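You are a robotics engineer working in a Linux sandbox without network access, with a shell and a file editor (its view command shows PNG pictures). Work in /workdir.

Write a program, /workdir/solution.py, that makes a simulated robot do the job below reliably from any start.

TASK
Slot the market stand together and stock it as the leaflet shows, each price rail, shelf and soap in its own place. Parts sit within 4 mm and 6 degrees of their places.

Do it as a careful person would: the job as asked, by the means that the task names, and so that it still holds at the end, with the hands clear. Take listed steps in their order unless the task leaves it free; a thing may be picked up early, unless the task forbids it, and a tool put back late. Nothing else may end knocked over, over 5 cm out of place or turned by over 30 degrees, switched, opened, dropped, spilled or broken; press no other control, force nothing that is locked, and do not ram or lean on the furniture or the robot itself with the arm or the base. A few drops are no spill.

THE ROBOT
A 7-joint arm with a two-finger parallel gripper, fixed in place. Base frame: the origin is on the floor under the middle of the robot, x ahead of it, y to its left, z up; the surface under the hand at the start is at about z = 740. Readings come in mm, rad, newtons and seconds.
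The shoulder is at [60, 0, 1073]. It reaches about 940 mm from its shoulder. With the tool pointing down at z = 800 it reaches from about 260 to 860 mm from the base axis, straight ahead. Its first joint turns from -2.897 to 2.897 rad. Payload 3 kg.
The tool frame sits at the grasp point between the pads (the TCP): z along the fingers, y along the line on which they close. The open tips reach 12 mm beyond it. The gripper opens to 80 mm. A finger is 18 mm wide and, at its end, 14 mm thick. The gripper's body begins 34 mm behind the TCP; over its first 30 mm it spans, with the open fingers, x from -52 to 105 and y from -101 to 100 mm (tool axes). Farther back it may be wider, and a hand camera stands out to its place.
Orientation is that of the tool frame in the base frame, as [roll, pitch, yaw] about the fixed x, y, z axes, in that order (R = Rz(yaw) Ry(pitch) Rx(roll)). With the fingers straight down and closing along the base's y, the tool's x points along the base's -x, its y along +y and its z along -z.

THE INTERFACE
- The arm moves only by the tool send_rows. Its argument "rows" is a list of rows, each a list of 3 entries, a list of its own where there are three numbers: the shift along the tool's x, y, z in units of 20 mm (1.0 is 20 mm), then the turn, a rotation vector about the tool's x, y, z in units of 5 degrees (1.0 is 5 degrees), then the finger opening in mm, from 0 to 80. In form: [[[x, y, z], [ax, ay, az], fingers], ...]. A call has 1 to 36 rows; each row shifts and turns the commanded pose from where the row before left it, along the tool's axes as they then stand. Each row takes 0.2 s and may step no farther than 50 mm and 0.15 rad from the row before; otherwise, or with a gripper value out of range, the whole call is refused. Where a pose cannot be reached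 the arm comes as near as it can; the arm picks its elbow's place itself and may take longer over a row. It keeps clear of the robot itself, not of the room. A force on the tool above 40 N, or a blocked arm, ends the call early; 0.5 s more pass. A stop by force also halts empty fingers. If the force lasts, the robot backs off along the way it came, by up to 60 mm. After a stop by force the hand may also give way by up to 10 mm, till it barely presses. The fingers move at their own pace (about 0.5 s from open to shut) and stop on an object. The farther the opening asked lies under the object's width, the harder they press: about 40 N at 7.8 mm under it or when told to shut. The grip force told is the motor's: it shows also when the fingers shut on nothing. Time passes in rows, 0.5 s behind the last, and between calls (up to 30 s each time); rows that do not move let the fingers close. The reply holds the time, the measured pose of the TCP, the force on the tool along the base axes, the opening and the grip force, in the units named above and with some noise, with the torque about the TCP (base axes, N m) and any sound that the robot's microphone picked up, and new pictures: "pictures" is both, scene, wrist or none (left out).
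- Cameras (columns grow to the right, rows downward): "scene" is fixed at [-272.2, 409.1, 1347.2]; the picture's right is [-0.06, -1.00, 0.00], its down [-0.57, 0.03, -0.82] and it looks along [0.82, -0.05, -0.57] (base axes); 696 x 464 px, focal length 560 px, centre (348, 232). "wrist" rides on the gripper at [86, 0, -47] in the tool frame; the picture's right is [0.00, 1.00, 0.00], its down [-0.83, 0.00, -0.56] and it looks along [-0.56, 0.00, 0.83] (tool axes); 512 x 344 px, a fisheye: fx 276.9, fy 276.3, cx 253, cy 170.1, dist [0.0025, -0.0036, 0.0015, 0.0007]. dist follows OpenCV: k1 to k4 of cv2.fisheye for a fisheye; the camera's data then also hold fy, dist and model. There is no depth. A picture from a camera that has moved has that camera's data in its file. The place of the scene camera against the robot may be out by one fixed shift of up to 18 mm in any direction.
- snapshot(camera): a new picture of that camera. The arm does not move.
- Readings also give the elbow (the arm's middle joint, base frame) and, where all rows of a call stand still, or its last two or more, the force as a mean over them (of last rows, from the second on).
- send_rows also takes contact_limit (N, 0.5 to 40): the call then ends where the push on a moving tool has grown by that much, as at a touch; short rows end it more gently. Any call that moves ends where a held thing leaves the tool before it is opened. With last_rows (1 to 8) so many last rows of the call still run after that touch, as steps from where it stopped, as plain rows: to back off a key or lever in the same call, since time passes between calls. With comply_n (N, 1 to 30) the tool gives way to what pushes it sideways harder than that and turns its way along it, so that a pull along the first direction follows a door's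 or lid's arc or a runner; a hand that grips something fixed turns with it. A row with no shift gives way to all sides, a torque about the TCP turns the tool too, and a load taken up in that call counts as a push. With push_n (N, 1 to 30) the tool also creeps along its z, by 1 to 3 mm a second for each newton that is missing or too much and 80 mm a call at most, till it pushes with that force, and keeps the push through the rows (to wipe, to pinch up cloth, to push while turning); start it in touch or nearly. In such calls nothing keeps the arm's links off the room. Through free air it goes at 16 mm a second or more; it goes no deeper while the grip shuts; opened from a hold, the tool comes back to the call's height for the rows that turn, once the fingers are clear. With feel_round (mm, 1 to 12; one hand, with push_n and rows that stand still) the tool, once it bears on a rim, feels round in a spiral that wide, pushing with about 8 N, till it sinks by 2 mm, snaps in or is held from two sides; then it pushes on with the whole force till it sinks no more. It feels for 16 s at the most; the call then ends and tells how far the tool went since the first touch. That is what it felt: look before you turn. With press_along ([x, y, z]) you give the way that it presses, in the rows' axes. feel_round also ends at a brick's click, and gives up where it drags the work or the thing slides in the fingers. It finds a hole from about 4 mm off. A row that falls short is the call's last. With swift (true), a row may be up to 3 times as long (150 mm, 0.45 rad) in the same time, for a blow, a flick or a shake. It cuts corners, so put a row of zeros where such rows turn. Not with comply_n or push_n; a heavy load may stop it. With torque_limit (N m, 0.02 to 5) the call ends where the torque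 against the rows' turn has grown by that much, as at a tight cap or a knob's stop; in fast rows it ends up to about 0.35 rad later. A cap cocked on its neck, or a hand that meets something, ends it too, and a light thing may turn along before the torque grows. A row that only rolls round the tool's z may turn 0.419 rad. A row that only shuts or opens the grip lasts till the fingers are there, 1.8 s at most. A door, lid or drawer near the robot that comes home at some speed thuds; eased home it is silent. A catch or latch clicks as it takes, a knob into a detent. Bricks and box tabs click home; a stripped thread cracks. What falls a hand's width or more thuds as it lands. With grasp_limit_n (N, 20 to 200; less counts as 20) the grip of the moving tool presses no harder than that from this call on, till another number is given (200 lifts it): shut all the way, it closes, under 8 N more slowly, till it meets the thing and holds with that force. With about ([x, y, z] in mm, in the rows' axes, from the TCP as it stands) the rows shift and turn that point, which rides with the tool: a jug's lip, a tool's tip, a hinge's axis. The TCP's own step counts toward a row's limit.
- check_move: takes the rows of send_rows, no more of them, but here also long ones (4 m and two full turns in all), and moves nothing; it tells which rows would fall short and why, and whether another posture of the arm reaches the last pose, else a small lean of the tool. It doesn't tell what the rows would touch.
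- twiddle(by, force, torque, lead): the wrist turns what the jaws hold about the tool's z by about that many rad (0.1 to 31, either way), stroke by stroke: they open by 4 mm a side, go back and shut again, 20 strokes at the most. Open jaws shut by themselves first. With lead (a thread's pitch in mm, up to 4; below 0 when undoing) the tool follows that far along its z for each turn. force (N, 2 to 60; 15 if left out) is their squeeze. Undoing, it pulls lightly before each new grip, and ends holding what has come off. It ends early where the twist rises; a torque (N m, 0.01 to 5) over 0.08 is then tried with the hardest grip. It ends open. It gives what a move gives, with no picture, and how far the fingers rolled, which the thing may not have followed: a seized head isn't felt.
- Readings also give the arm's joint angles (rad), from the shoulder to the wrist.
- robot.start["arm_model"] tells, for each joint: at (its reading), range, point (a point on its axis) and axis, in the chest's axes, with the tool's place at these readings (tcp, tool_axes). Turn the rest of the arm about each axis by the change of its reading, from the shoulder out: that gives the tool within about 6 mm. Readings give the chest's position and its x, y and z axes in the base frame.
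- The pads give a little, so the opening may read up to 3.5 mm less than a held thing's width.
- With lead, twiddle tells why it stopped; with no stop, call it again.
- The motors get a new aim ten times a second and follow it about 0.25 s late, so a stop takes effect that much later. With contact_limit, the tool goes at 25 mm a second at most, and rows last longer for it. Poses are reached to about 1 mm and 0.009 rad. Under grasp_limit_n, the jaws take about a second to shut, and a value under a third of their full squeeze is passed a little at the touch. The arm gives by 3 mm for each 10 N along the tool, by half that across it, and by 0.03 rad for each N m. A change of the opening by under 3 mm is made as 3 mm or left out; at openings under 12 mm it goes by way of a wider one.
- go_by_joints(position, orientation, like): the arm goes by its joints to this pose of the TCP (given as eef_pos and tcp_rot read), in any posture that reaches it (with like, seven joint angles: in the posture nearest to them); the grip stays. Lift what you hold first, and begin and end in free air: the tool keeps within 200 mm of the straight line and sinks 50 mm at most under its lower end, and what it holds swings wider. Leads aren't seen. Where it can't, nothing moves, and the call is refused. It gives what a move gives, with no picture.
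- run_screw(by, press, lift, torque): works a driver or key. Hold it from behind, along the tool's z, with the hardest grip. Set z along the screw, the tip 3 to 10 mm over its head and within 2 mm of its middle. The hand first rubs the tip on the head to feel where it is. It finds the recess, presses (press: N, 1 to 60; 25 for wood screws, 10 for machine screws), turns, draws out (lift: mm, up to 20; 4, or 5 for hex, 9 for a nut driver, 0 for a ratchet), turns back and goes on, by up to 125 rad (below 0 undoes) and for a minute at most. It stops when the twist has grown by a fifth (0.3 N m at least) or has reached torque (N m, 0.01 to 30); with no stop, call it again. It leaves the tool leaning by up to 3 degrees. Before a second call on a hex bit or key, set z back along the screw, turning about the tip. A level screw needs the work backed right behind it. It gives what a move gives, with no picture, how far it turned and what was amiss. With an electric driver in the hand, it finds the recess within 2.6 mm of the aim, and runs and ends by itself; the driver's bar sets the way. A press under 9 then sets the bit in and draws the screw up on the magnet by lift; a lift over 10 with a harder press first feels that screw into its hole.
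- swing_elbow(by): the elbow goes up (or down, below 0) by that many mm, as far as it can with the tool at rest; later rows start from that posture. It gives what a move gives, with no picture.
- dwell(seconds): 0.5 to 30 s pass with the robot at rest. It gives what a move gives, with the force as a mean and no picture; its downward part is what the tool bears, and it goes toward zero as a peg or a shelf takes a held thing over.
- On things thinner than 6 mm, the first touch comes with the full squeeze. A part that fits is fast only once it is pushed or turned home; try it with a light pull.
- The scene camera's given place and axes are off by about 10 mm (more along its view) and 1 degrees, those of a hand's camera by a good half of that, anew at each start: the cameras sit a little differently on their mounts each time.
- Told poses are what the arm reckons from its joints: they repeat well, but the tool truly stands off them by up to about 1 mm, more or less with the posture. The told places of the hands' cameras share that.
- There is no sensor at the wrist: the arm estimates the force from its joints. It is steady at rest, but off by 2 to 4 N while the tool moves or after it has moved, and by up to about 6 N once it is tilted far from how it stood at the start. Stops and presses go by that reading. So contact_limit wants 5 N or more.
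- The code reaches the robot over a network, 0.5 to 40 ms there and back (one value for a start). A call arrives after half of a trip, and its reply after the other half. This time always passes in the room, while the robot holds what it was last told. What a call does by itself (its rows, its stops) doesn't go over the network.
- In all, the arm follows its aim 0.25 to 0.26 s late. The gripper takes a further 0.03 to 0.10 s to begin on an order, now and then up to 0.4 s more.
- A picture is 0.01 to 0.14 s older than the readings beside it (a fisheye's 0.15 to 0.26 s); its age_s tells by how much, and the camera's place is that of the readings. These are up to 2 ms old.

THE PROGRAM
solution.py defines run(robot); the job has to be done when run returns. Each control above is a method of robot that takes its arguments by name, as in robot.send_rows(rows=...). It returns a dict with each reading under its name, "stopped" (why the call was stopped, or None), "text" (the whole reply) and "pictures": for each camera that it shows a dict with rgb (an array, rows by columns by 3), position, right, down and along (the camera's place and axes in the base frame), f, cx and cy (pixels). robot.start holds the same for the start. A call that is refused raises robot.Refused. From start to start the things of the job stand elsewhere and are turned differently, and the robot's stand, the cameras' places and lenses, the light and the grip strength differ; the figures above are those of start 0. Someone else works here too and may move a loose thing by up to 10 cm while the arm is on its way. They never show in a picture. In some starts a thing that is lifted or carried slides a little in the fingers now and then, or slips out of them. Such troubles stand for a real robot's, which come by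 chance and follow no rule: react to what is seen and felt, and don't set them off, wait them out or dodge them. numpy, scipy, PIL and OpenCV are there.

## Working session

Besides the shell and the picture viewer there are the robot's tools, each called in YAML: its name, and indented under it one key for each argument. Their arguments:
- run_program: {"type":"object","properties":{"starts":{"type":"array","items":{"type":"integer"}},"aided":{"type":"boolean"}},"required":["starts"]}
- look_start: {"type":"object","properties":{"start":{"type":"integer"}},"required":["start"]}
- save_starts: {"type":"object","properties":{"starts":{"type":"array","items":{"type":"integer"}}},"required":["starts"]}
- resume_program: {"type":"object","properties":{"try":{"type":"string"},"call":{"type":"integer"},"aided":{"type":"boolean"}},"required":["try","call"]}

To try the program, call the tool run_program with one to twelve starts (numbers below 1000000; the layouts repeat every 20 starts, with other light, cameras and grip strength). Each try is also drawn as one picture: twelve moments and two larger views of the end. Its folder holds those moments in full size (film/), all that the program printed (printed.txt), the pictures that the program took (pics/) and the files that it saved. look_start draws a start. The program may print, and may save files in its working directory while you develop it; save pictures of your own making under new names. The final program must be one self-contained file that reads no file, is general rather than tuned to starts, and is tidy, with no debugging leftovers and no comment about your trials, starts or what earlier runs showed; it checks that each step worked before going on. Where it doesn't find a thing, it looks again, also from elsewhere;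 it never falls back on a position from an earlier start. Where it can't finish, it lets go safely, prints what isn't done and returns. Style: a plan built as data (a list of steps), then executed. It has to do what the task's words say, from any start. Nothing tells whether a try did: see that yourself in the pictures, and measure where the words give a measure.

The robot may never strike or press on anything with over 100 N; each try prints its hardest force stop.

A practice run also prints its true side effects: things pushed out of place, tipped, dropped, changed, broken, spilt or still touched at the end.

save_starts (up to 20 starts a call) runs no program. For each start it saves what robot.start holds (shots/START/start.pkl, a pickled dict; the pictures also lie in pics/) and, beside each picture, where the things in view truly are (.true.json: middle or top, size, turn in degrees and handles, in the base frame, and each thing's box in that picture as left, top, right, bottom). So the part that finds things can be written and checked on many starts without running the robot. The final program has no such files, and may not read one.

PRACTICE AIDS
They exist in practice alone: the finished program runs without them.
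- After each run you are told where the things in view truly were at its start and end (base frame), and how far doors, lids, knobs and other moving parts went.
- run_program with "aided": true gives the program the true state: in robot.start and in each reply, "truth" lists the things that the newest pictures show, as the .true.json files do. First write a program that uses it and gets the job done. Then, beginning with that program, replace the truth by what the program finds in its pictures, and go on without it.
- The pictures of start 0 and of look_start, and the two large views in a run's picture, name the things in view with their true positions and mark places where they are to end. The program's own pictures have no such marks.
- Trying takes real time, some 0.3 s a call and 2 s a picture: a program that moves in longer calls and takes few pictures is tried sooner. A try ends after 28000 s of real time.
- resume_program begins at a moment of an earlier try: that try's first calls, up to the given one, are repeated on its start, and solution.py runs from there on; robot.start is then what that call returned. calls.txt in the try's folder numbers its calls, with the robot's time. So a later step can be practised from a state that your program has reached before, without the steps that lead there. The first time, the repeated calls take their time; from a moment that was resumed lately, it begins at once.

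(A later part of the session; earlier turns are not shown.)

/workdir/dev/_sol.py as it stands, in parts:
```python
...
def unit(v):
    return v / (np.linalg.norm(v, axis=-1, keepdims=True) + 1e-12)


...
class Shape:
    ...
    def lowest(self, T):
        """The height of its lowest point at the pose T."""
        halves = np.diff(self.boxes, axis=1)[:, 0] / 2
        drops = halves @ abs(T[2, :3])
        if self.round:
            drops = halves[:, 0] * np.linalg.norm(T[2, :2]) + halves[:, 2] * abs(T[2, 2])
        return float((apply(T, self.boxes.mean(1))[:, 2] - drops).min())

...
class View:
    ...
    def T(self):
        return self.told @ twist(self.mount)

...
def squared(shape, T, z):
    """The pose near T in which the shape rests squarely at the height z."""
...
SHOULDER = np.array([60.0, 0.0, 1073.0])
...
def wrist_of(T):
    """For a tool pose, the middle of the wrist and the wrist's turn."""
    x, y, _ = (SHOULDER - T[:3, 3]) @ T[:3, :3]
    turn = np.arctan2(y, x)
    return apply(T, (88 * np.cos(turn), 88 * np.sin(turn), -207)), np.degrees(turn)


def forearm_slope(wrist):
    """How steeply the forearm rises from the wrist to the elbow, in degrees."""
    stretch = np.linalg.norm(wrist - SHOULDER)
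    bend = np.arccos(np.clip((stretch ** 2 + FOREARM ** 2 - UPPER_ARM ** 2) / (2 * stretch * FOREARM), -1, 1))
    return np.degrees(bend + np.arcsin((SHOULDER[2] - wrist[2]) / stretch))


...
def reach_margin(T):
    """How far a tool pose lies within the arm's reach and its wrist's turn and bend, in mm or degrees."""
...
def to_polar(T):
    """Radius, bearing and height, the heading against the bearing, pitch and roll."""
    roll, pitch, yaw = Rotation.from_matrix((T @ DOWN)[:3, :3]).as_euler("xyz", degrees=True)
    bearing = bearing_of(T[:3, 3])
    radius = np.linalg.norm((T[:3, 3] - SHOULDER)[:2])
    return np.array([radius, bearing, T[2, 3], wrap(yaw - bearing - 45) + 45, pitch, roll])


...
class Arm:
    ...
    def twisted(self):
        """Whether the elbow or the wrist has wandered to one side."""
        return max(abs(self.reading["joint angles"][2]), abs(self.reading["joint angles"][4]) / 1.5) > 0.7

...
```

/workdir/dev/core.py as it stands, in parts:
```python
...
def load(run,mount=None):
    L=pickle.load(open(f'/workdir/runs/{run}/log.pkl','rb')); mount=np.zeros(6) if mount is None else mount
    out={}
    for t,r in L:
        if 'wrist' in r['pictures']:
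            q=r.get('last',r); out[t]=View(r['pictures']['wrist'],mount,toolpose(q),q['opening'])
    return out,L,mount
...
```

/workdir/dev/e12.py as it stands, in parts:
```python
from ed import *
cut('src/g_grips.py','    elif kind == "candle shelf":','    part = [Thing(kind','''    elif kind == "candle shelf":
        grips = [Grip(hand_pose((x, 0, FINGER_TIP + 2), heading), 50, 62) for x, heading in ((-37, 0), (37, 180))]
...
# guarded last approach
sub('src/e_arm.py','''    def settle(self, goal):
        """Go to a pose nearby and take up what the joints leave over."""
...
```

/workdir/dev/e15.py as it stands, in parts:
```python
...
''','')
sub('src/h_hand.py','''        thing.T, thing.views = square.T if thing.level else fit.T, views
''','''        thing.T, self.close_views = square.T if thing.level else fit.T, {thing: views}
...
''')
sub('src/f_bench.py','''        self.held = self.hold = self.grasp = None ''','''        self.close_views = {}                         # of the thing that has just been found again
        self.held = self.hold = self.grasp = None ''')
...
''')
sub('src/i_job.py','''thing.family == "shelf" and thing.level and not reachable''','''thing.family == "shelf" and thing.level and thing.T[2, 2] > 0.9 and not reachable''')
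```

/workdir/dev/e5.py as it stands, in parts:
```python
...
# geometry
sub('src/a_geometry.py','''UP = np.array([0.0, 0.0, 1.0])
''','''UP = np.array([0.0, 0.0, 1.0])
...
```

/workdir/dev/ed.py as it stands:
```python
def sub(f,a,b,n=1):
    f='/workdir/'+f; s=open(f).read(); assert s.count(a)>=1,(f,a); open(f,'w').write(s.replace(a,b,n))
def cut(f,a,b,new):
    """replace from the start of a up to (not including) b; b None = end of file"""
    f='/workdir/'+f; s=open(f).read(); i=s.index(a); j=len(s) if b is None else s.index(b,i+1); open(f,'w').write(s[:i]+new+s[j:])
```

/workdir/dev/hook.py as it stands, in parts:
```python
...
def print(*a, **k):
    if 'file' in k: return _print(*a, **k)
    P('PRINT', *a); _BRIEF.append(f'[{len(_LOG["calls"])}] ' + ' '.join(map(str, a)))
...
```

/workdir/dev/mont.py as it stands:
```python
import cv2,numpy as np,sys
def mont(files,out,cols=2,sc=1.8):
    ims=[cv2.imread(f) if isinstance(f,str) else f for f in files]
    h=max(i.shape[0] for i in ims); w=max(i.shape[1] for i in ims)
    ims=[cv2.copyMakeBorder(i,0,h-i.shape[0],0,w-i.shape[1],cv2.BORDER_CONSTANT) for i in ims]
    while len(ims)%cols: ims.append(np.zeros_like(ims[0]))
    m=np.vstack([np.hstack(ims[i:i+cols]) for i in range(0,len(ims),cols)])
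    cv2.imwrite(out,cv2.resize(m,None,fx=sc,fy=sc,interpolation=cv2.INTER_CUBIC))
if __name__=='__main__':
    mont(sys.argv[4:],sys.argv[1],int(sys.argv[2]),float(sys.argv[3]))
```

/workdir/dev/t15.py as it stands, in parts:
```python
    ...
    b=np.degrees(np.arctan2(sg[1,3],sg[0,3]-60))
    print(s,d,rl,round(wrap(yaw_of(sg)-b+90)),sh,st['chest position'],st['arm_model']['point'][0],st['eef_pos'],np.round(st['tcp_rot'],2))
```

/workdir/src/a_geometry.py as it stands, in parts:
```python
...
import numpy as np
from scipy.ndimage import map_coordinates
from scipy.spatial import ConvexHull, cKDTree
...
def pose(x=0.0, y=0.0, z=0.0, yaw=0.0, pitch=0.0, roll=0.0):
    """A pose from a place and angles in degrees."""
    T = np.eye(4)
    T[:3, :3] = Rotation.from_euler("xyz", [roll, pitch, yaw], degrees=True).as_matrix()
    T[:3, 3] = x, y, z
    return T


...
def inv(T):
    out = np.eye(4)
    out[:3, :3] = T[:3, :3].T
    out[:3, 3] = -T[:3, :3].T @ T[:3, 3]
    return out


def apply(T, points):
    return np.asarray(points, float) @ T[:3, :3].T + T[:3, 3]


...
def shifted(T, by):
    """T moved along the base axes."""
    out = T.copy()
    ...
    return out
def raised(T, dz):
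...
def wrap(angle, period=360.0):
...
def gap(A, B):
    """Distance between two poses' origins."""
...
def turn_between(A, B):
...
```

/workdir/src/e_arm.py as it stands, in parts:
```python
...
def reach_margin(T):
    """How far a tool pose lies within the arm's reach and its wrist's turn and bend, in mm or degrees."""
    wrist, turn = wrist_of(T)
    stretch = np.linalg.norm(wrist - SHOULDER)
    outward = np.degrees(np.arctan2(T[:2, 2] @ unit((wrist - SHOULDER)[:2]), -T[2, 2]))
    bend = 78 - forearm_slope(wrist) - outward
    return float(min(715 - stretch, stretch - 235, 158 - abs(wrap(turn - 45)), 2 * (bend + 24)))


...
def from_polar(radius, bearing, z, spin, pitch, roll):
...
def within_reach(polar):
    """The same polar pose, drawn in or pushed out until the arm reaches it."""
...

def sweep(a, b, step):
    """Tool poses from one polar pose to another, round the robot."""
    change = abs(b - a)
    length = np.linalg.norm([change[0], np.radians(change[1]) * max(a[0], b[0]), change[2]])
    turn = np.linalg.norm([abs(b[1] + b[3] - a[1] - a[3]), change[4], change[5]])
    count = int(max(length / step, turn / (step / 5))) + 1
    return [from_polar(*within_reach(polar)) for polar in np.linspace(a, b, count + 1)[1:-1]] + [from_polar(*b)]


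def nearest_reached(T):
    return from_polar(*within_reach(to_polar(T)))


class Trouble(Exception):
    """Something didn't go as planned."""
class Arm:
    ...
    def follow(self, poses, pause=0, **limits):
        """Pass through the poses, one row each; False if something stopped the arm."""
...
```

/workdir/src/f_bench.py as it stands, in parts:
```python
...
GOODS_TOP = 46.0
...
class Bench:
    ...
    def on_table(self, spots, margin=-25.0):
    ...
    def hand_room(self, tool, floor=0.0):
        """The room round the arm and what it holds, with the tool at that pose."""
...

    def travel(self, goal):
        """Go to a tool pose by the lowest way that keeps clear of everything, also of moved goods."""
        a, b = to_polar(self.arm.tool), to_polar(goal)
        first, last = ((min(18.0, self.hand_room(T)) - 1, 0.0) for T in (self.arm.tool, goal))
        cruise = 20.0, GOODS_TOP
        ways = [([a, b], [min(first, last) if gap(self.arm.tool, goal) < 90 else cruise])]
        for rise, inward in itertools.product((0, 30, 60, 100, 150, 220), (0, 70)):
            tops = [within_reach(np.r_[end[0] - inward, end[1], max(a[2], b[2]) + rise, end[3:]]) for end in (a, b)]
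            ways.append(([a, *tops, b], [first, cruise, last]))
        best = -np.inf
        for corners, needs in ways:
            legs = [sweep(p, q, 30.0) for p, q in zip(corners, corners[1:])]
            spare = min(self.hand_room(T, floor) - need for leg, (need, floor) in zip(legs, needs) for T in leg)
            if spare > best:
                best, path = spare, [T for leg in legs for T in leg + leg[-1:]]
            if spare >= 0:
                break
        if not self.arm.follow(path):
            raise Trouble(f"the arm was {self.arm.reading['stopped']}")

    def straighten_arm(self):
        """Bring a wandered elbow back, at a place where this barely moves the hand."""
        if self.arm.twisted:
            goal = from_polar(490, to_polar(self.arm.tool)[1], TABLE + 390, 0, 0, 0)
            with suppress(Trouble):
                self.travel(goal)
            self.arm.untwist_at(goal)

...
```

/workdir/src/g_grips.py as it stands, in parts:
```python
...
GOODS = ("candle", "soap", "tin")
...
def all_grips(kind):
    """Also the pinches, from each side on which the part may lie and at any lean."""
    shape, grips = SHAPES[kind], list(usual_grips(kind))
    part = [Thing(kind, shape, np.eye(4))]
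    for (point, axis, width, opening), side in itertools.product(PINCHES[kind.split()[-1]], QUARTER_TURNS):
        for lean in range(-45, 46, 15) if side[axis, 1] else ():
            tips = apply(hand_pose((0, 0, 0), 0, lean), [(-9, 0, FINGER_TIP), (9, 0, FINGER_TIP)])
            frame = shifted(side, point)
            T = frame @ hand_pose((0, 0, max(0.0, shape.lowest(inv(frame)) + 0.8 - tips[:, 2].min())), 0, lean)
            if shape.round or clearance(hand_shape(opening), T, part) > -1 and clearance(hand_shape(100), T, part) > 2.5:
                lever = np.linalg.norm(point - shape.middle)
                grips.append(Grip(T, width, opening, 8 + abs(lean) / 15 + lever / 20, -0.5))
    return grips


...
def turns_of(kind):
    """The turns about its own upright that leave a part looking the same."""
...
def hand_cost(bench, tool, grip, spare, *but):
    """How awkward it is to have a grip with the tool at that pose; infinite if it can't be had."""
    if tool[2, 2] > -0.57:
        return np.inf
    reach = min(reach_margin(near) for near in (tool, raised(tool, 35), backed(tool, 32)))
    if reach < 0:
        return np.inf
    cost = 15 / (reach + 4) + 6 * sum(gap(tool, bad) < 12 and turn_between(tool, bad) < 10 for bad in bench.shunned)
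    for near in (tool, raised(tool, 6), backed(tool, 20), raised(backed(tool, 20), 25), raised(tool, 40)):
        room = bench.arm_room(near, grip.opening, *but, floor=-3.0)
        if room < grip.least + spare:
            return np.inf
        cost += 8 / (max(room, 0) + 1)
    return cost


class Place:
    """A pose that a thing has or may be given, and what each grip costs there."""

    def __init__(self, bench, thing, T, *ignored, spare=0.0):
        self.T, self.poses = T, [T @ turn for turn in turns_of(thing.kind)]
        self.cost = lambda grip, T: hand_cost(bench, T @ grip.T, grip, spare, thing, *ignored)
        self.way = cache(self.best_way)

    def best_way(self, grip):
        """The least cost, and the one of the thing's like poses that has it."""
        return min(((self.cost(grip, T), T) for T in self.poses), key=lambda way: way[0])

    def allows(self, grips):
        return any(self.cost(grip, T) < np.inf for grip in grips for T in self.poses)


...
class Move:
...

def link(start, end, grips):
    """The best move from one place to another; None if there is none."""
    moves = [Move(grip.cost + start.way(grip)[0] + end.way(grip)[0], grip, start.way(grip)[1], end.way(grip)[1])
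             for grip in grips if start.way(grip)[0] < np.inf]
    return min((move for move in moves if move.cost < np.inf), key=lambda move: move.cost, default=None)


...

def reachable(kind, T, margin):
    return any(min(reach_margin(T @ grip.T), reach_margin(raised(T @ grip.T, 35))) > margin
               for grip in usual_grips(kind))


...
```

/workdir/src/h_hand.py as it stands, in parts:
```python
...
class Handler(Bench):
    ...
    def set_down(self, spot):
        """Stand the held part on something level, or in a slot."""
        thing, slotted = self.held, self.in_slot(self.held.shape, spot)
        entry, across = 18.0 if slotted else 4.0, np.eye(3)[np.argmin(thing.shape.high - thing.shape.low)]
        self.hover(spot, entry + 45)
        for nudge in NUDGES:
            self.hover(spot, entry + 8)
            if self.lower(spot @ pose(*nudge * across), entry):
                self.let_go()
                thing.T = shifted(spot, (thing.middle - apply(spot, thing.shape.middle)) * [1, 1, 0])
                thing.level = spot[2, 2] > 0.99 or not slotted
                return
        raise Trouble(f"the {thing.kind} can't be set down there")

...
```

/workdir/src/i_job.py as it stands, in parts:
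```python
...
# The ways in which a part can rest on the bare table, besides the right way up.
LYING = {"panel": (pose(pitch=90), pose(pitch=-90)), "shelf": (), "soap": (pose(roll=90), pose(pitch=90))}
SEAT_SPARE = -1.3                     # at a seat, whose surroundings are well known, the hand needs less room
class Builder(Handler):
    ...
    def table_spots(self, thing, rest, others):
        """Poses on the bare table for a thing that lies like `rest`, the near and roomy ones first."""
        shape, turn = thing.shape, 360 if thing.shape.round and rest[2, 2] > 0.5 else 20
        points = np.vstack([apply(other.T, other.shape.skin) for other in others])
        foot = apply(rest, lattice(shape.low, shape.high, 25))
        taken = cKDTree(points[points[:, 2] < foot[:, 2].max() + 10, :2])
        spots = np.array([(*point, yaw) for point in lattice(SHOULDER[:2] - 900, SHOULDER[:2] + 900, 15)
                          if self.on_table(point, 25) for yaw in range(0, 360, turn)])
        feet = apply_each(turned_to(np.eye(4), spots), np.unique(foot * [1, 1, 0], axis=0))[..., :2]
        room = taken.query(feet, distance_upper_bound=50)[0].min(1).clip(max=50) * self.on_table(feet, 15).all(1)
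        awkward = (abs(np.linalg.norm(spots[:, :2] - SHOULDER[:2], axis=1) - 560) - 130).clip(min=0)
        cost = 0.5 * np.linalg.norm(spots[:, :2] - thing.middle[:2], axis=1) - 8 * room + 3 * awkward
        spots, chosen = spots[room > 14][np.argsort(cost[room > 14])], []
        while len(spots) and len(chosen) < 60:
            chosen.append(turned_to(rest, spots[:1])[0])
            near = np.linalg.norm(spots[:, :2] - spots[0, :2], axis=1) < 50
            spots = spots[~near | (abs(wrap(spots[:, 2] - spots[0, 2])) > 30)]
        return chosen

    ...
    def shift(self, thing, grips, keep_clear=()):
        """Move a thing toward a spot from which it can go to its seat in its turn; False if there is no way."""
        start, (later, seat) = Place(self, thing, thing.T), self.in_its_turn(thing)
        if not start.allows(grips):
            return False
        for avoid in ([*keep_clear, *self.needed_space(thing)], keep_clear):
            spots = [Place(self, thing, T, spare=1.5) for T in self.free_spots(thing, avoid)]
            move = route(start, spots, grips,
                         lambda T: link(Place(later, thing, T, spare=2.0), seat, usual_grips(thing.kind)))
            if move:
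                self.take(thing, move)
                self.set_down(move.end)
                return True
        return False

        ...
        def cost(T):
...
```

```bash
cd /workdir/dev; cat > t48.py <<'EOF'
from core import *
import pickle,re,collections
D=pickle.load(open('/workdir/runs/016_start0/reach.pkl','rb'))
ok=np.array([t.startswith('every row') for _,_,t in D]); m=np.array([reach_margin(g) for g,_,_ in D])
print('model ok & real ok',(ok&(m>0)).sum(),'model ok real bad',(~ok&(m>0)).sum(),'model bad real ok',(ok&(m<=0)).sum(),'both bad',(~ok&(m<=0)).sum())
def row(g):
    p=to_polar(g); w,turn=wrist_of(g); out=np.degrees(np.arctan2(g[:2,2]@unit((w-SHOULDER)[:2]),-g[2,2]))
    return f'r{p[0]:.0f} z{p[2]-740:.0f} spin{p[3]:.0f} lean{-p[4]:.0f} m{reach_margin(g):.0f} st{np.linalg.norm(w-SHOULDER):.0f} turn{turn:.0f} bend{78-forearm_slope(w)-out:.0f}'
n=0
for (g,k,t),o,mm in zip(D,ok,m):
    if mm>0 and not o:
        n+=1
        if n<30: print(row(g),k,'|',re.sub(r'\(1 is at the shoulder\)|out of reach|would fall short','',t.replace('\n',' '))[:110])
print([t for (g,k,t),o in zip(D,ok) if not o][3])
print('--- real ok, model bad')
for (g,k,t),o,mm in list(zip(D,ok,m)):
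    if mm<-25 and o: n+=1; n%3==0 and print(row(g))
G=pickle.load(open('/workdir/runs/015_start42/log.pkl','rb'))['calls']
for i in range(503,524,2): print(i,G[i][2].get('joint angles'),G[i][2].get('eef_pos'))
print(pickle.load(open(sorted(__import__('glob').glob('/workdir/shots/*/start.pkl'))[0],'rb'))['arm_model'])
EOF
python t48.py 2>&1 | cut -c1-1800
```

```text
model ok & real ok 531 model ok real bad 0 model bad real ok 153 both bad 76
would fall short: row 6, 7, 8 (row 6: the arm is stretched; short by 48.0 mm and 0.192 rad; no clear posture reaches the last pose from here; it does with the tool turned by [0.105, -0.244, 0.454] rad about the base axes)
--- real ok, model bad
r654 z35 spin163 lean-60 m-48 st496 turn106 bend-48
r573 z20 spin171 lean-45 m-41 st429 turn153 bend-44
r507 z120 spin-37 lean55 m-31 st332 turn-79 bend-39
r484 z20 spin-135 lean-52 m-31 st362 turn-84 bend-39
r760 z120 spin194 lean-70 m-37 st569 turn-106 bend-42
r544 z120 spin24 lean55 m-45 st360 turn63 bend-46
r711 z20 spin-4 lean55 m-33 st558 turn-17 bend-40
r645 z120 spin213 lean-60 m-26 st458 turn-104 bend-37
r648 z35 spin169 lean-70 m-64 st495 turn64 bend-56
r586 z20 spin185 lean-52 m-58 st447 turn-155 bend-53
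r535 z120 spin164 lean-60 m-66 st353 turn115 bend-57
r615 z20 spin34 lean55 m-31 st468 turn84 bend-39
r393 z20 spin209 lean-30 m-28 st279 turn-126 bend-38
r634 z35 spin-133 lean-70 m-39 st497 turn-74 bend-44
r577 z35 spin213 lean-60 m-51 st427 turn-87 bend-49
r420 z35 spin192 lean-30 m-30 st291 turn-156 bend-39
r707 z35 spin140 lean-70 m-37 st552 turn78 bend-42
r573 z20 spin128 lean-70 m-39 st458 turn69 bend-43
r742 z20 spin167 lean-60 m-29 st584 turn119 bend-39
503 [0.105, 0.236, 0.7, 1.833, -0.162, 1.119, -0.372] [506.3, 417.8, 1070.7]
505 [1.621, 0.264, -0.297, 2.375, -0.318, 0.592, 2.059] [204.7, 471.7, 853.6]
507 [1.62, 0.264, -0.297, 2.375, -0.318, 0.592, 2.059] [204.8, 471.7, 853.6]
509 None None
511 [1.628, 0.361, -0.335, 2.377, -0.305, 0.497, 2.049] [219.2, 463.7, 815.8]
513 [1.676, 0.431, -0.372, 2.37, -0.244, 0.433, 2.021] [218.0, 465.0, 793.0]
515 [1.874, 0.541, -0.538, 2.363, 0.044, 0.38, 1.806] [223.2, 462.5, 771.9]
517 [1.883, 0.541, -0.546, 2.372, 0.044, 0.365, 1.822] [223.2, 461.1, 772.1]
519 [1.871, 0.543, -0.536, 2.361, 0.045, 0.379, 1.806] [223.0, 462.4, 771.3]
521 [1.918, 0.463, -0.593, 2.382, 0.0, 0.438, 1.824] [223.2, 462.2, 801.1]
523 [2.115, -0.003, -0.829, 2.557, -0.419, 0.681, 2.084] [205.6, 411.4, 903.4]
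{'at': [0.96936, -0.01292, 0.0007, 2.2246, -0.00035, 0.92956, 0.9704], 'range': [[-2.86234, 2.86234], [-1.72788, 1.72788], [-2.86234, 2.86234], [0.10472, 3.03687], [-2.86234, 2.86234], [-0.57596, 3.12414], [-3.64774, 2.07694]], 'point': [[60.0, 0.0, 0.0], [60.0, 0.0, 0.0], [57.7, -3.4, 316.0], [104.3, 64.7, 317.0], [306.2, 359.3, 153.6], [306.2, 359.3, 153.6], [356.0, 431.9, 46.6]], 'axis': [[0.0, 0.0, 1.0], [-0.8245, 0.5658, 0.0], [-0.0073, -0.0107, 0.9999], [-0.8249, 0.5653, 0.0], [0.4532, 0.6612, -0.5978], [-0.825, 0.5652, -0.0002], [0.0004, 0.0002, -1.0]], 'slides': [False, False, False, False, False, False, False], 'tcp': [356.0, 431.9, -53.4], 'tool_axes': [[-1.0, 0.0003, -0.0004], [0.0003, 1.0, 0.0002], [0.0004, 0.0002, -1.0]]}
```

```bash
cd /workdir/dev; cp -r ../src src_015; cat > e16.py <<'EOF'
from ed import *
cut('src/e_arm.py','def sweep(','def nearest_reached','''def polar_steps(a, b, step=30.0):
    """Polar poses from one to another, with both ends."""
    change = abs(b - a)
    length = np.linalg.norm([change[0], np.radians(change[1]) * max(a[0], b[0]), change[2]])
    turn = np.linalg.norm([abs(b[1] + b[3] - a[1] - a[3]), change[4], change[5]])
    return np.linspace(a, b, int(max(length / step, turn / (step / 5))) + 2)


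''')
sub('src/e_arm.py','158 - abs(wrap(turn - 45))','152 - abs(wrap(turn - 45))')
cut('src/f_bench.py','    def travel(','    def straighten_arm','''    def clear_height(self, polar, need, floor):
        """The least height, from that of a polar pose up, at which the hand has the room that it needs."""
        heights = polar[2] + np.arange(0, 330, 10)
        return next((z for z in heights
                     if self.hand_room(from_polar(*within_reach(np.r_[polar[:2], z, polar[3:]])), floor) >= need), heights[-1])

    def travel(self, goal):
        """Go to a tool pose round the robot, as low as keeps clear of everything, also of moved goods."""
        a, b = to_polar(self.arm.tool), to_polar(goal)
        way = polar_steps(np.r_[a[:2], b[2], a[3:]], b)
        way[:, 2] = min(a[2], b[2]) if self.held else np.linspace(a[2], b[2], len(way))
        ramp, floor = 6 * np.arange(len(way)) - 1, GOODS_TOP * (gap(self.arm.tool, goal) > 90)
        needs = np.minimum(self.hand_room(self.arm.tool) + ramp, self.hand_room(goal) + ramp[::-1]).clip(max=18)
        z = np.array([a[2], *(self.clear_height(polar, need, floor) for polar, need in zip(way[1:-1], needs[1:])), b[2]])
        z = np.minimum(np.maximum.accumulate(z), np.maximum.accumulate(z[::-1])[::-1])
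        way[:, 2] = maximum_filter1d(z, 3)
        corners = [a, a, *np.repeat([within_reach(polar) for polar in way], [2, *[1] * (len(way) - 2), 2], 0), b]
        path = [from_polar(*within_reach(polar)) for p, q in zip(corners[1:], corners[2:]) for polar in polar_steps(p, q, 38)[1:]]
        if not self.arm.follow([*path[:-1], goal, goal]):
            raise Trouble(f"the arm was {self.arm.reading['stopped']}")

''')
sub('src/f_bench.py','''        corners = [a, a, *np.repeat([within_reach(polar) for polar in way], [2, *[1] * (len(way) - 2), 2], 0), b]
        path = [from_polar(*within_reach(polar)) for p, q in zip(corners[1:], corners[2:]) for polar in polar_steps(p, q, 38)[1:]]
''','''        corners = [a, *map(within_reach, [way[0], *way, way[-1]]), b]
        path = [from_polar(*within_reach(polar)) for ends in zip(corners, corners[1:]) for polar in polar_steps(*ends, 33)[1:]]
''')
sub('src/a_geometry.py','import map_coordinates','import map_coordinates, maximum_filter1d')
# planner
sub('src/g_grips.py','for lean in range(-45, 46, 15) if side[axis, 1] else ():','for lean in (-52.5, -45, -30, -15, 0, 15, 22.5, 30, 45) if side[axis, 1] else ():')
sub('src/g_grips.py','''    if tool[2, 2] > -0.57:
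        return np.inf
''','''    if tool[2, 2] > -0.35:
        return np.inf
''')
sub('src/g_grips.py','''    cost = 15 / (reach + 4) + 6 * sum(gap(tool, bad) < 12 and turn_between(tool, bad) < 10 for bad in bench.shunned)
''','''    cost = 15 / (reach + 4) + 20 * max(0.0, tool[2, 2] + 0.7)
    cost += 6 * sum(gap(tool, bad) < 12 and turn_between(tool, bad) < 10 for bad in bench.shunned)
''')
cut('src/g_grips.py','class Place:','    def allows','''def tipped(shape, T, grip, angle):
    """The pose T tipped onto an edge, about the line on which the fingers close, so that the hand leans less."""
    tool = T @ grip.T
    turned = tool @ pose(pitch=-np.sign(tool[2, 0]) * angle) @ inv(grip.T)
    return raised(turned, shape.lowest(T) - shape.lowest(turned))


class Place:
    """A pose that a thing has or may be given, and what each grip costs there."""

    def __init__(self, bench, thing, T, *ignored, spare=0.0):
        self.T, self.shape, self.poses = T, thing.shape, [T @ turn for turn in turns_of(thing.kind)]
        self.cost = lambda grip, T: hand_cost(bench, T @ grip.T, grip, spare, thing, *ignored)
        self.way = cache(self.best_way)

    def best_way(self, grip, tip=0.0):
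        """The least cost, and the one of the thing's like poses that has it; maybe tipped, to settle when let go."""
        poses = [tipped(self.shape, T, grip, tip) for T in self.poses if abs(T[2] @ grip.T[:, 1]) < 0.1] if tip else self.poses
        return min(((self.cost(grip, T), T) for T in poses), key=lambda way: way[0], default=(np.inf, None))

''')
cut('src/g_grips.py','def link(','def reachable','''def link(start, end, grips, tips=(0.0,)):
    """The best move from one place to another; None if there is none."""
    moves = [Move(grip.cost + start.way(grip)[0] + end.way(grip, tip)[0] + tip / 4, grip, start.way(grip)[1], end.way(grip, tip)[1])
             for grip in grips if start.way(grip)[0] < np.inf for tip in tips]
    return min((move for move in moves if move.cost < np.inf), key=lambda move: move.cost, default=None)


def route(start, spots, grips, tips, leads_on):
    """The first of the fewest moves, from spot to spot, that end on one which leads on; None if there are none."""
    reached = [(start, None)]
    for _ in range(3):
        sources, reached, left = reached, [], []
        for spot in spots:
            first = next((first or move for source, first in sources
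                          for move in [link(source, spot, grips, tips)] if move), None)
            if first is None:
                left.append(spot)
            elif leads_on(spot.T):
                return first
            elif sum(np.allclose(other.T[2], spot.T[2], atol=0.1) for other, _ in reached) < 6:
                reached.append((spot, first))
        spots = left
    return None


''')
sub('src/i_job.py','''            move = route(start, spots, grips,
''','''            move = route(start, spots, grips, (0.0, 15.0) if thing.family in GOODS and thing.T[2, 2] < 0.9 else (0.0,),
''')
sub('src/h_hand.py','''                thing.T = shifted(spot, (thing.middle - apply(spot, thing.shape.middle)) * [1, 1, 0])
''','''                thing.T = squared(thing.shape, thing.T, thing.shape.lowest(spot))
''')
sub('src/i_job.py','''"shelf": (), "soap": (pose(roll=90), pose(pitch=90))}''','''"shelf": (pose(pitch=90), pose(pitch=-90)),
         "soap": (pose(roll=90), pose(pitch=90))}''')
sub('src/i_job.py',''' - 8 * room + 3 * awkward
''',''' - 8 * room + 3 * awkward
        cost += 200 * ~self.on_table(spots[:, :2], 70)
''')
EOF
python e16.py; timeout 570 python t45.py 014_start33 candle tin "soap rail" "green soap"
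```

```text
33 green soap [495 303 750  90   0 -40] 7s ASIDE green soap(18,L0,r530)[480 293 750 -90  0 180] | gso32green soap(19,L45,r512) | FAIL OK
33 green soap [503 274 750  90   0 -80] 2s ASIDE green soap(23,L22,r521)[480 265 743 15  0 180] | gso30 | FAIL OK
33 green soap [ 473  371  750   90    0 -100] 8s ASIDE blue soap(5,L0,r475)[480 270 740  0  0 100] | ASIDE tin(6,L0,r526)[540 285 740  0  0 -45] | ASIDE pink soap(4,L15,r517)[270 480 740  0  0 60] | gso32green soap(27,L52,r555) | FAIL OK
33 green soap [476 277 760 -80  90   0] 22s ASIDE green soap(20,L0,r500)[484 319 772 180 -75 -60] | ASIDE green soap(14,L30,r531)[ 518 285 760 -180  90  0] | ASIDE green soap(24,L22,r539)[499 278 745 -0 -15 -60] | gso30 | FAIL OK
33 green soap [ 503  285  760 -180   90    0] 3s ASIDE green soap(22,L22,r527)[484 278 745 -0 -15 -60] | gso40 | FAIL OK
33 green soap [447 345 760 -40  90   0] 20s ASIDE green soap(20,L0,r519)[484 319 772 180 -75 -60] | ASIDE green soap(14,L30,r531)[ 518 285 760 -180  90  0] | ASIDE green soap(24,L22,r539)[499 278 745 -0 -15 -60] | gso30 | FAIL OK
33 green soap [480 300 786 180   0  80] 10s ASIDE green soap(25,L30,r516)[506 262 772 180 75 100] | ASIDE green soap(26,L60,r517)[ 491 248 745  0 -15 -120] | ASIDE green soap(5,L0,r497)[495 255 740  0  0 80] | gso30 | FAIL OK
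33 green soap [480 285 786 180   0   0] 28s ASIDE green soap(29,L52,r508)[ 502 274 762 -105  -0 100] | ASIDE green soap(14,L15,r520)[ 472 292 750 -90  0 -160] | gso32green soap(19,L45,r505) | FAIL OK
33 green soap [360 510 786 180   0 100] 26s ASIDE green soap(25,L23,r592)[ 143 604 762 -105  0 -100] | ASIDE green soap(18,L30,r610)[ 188 596 750  90  -0 -100] | gso32green soap(19,L45,r610) | FAIL OK
33 candle [ 514  274  760   90    0 -120] 20s ASIDE candle(19,L15,r530)[ 481 302 760 -90 -75 -140] | cca32candle(17,L45,r518) | FAIL OK
33 candle [459 274 760  90   0  80] 6s ASIDE candle(24,L15,r484)[481 266 745  0 -15 -75] | cca27 | FAIL OK
33 candle [431 244 760  90   0 120] 6s ASIDE candle(24,L15,r444)[482 262 745  0 -15 -75] | cca27 | FAIL OK
33 tin [427 399 758  90   0 -40] 6s ASIDE tin(21,L23,r542)[400 391 745  0 -15 165] | tti20
33 tin [405 379 758  90   0 180] 46s ASIDE tin(26,L15,r512)[ 412 398 764 -180  75  50] | ASIDE tin(13,L15,r531)[412 399 758 50 -90  0] | ASIDE tin(21,L23,r532)[400 391 745  0 -15 165] | tti20
33 tin [ 472  321  758   90    0 -140] 24s ASIDE tin(22,L15,r523)[476 332 758 10 -90  0] | ASIDE tin(22,L22,r532)[451 325 745  0 15 105] | tti20
33 tin [390 420 763 180   0  40] 114s ASIDE tin(24,L53,r534)[380 414 764 180 -75 30] | ASIDE tin(29,L20,r524)[ 397 428 764 180 -75 -130] | ASIDE tin(13,L15,r545)[400 426 758 30 -90  0] | ASIDE tin(21,L22,r545)[385 406 745  0 -15 165] | tti20
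33 tin [405 390 763 180   0 -40] 122s ASIDE tin(22,L23,r521)[ 394 392 764 -180  75 170] | ASIDE tin(17,L14,r515)[415 396 758 30 -90  0] | ASIDE tin(21,L22,r531)[400 391 745  0 -15 165] | tti20
```

```bash
cd /workdir; ls dev src; wc -l src/*
```

```text
dev:
_sol.py
build.py
cal0.npy
cols.pkl
core.py
crop.py
drops.py
dry.py
e1.py
e10.py
e11.py
e12.py
e13.py
e14.py
e15.py
e16.py
e2.py
e3.py
e4.py
e5.py
e6.py
e7.py
e8.py
e9.py
ed.py
explib.py
hook.py
inject.py
mont.py
mount0.npy
mounts.pkl
show.py
src_012
src_015
state.py
t1.py
t10.py
t11.py
t12.py
t13.py
t14.py
t15.py
t16.py
t17.py
t18.py
t19.py
t2.py
t20.py
t21.py
t22.py
t23.py
t24.py
t25.py
t26.py
t27.py
t28.py
t29.py
t3.py
t30.py
t31.py
t32.py
t33.py
t34.py
t35.py
t36.py
t37.py
t38.py
t39.py
t4.py
t40.py
t41.py
t42.py
t43.py
t44.py
t45.py
t46.py
t47.py
t48.py
t5.py
t6.py
t7.py
t8.py
t9.py
tr.sh
vis.py
x1.py
x2.py

src:
a_geometry.py
b_shapes.py
c_camera.py
d_search.py
e_arm.py
f_bench.py
g_grips.py
h_hand.py
i_job.py
   115 src/a_geometry.py
   337 src/b_shapes.py
   281 src/c_camera.py
   216 src/d_search.py
   166 src/e_arm.py
   259 src/f_bench.py
   195 src/g_grips.py
   265 src/h_hand.py
   279 src/i_job.py
  2113 total
```

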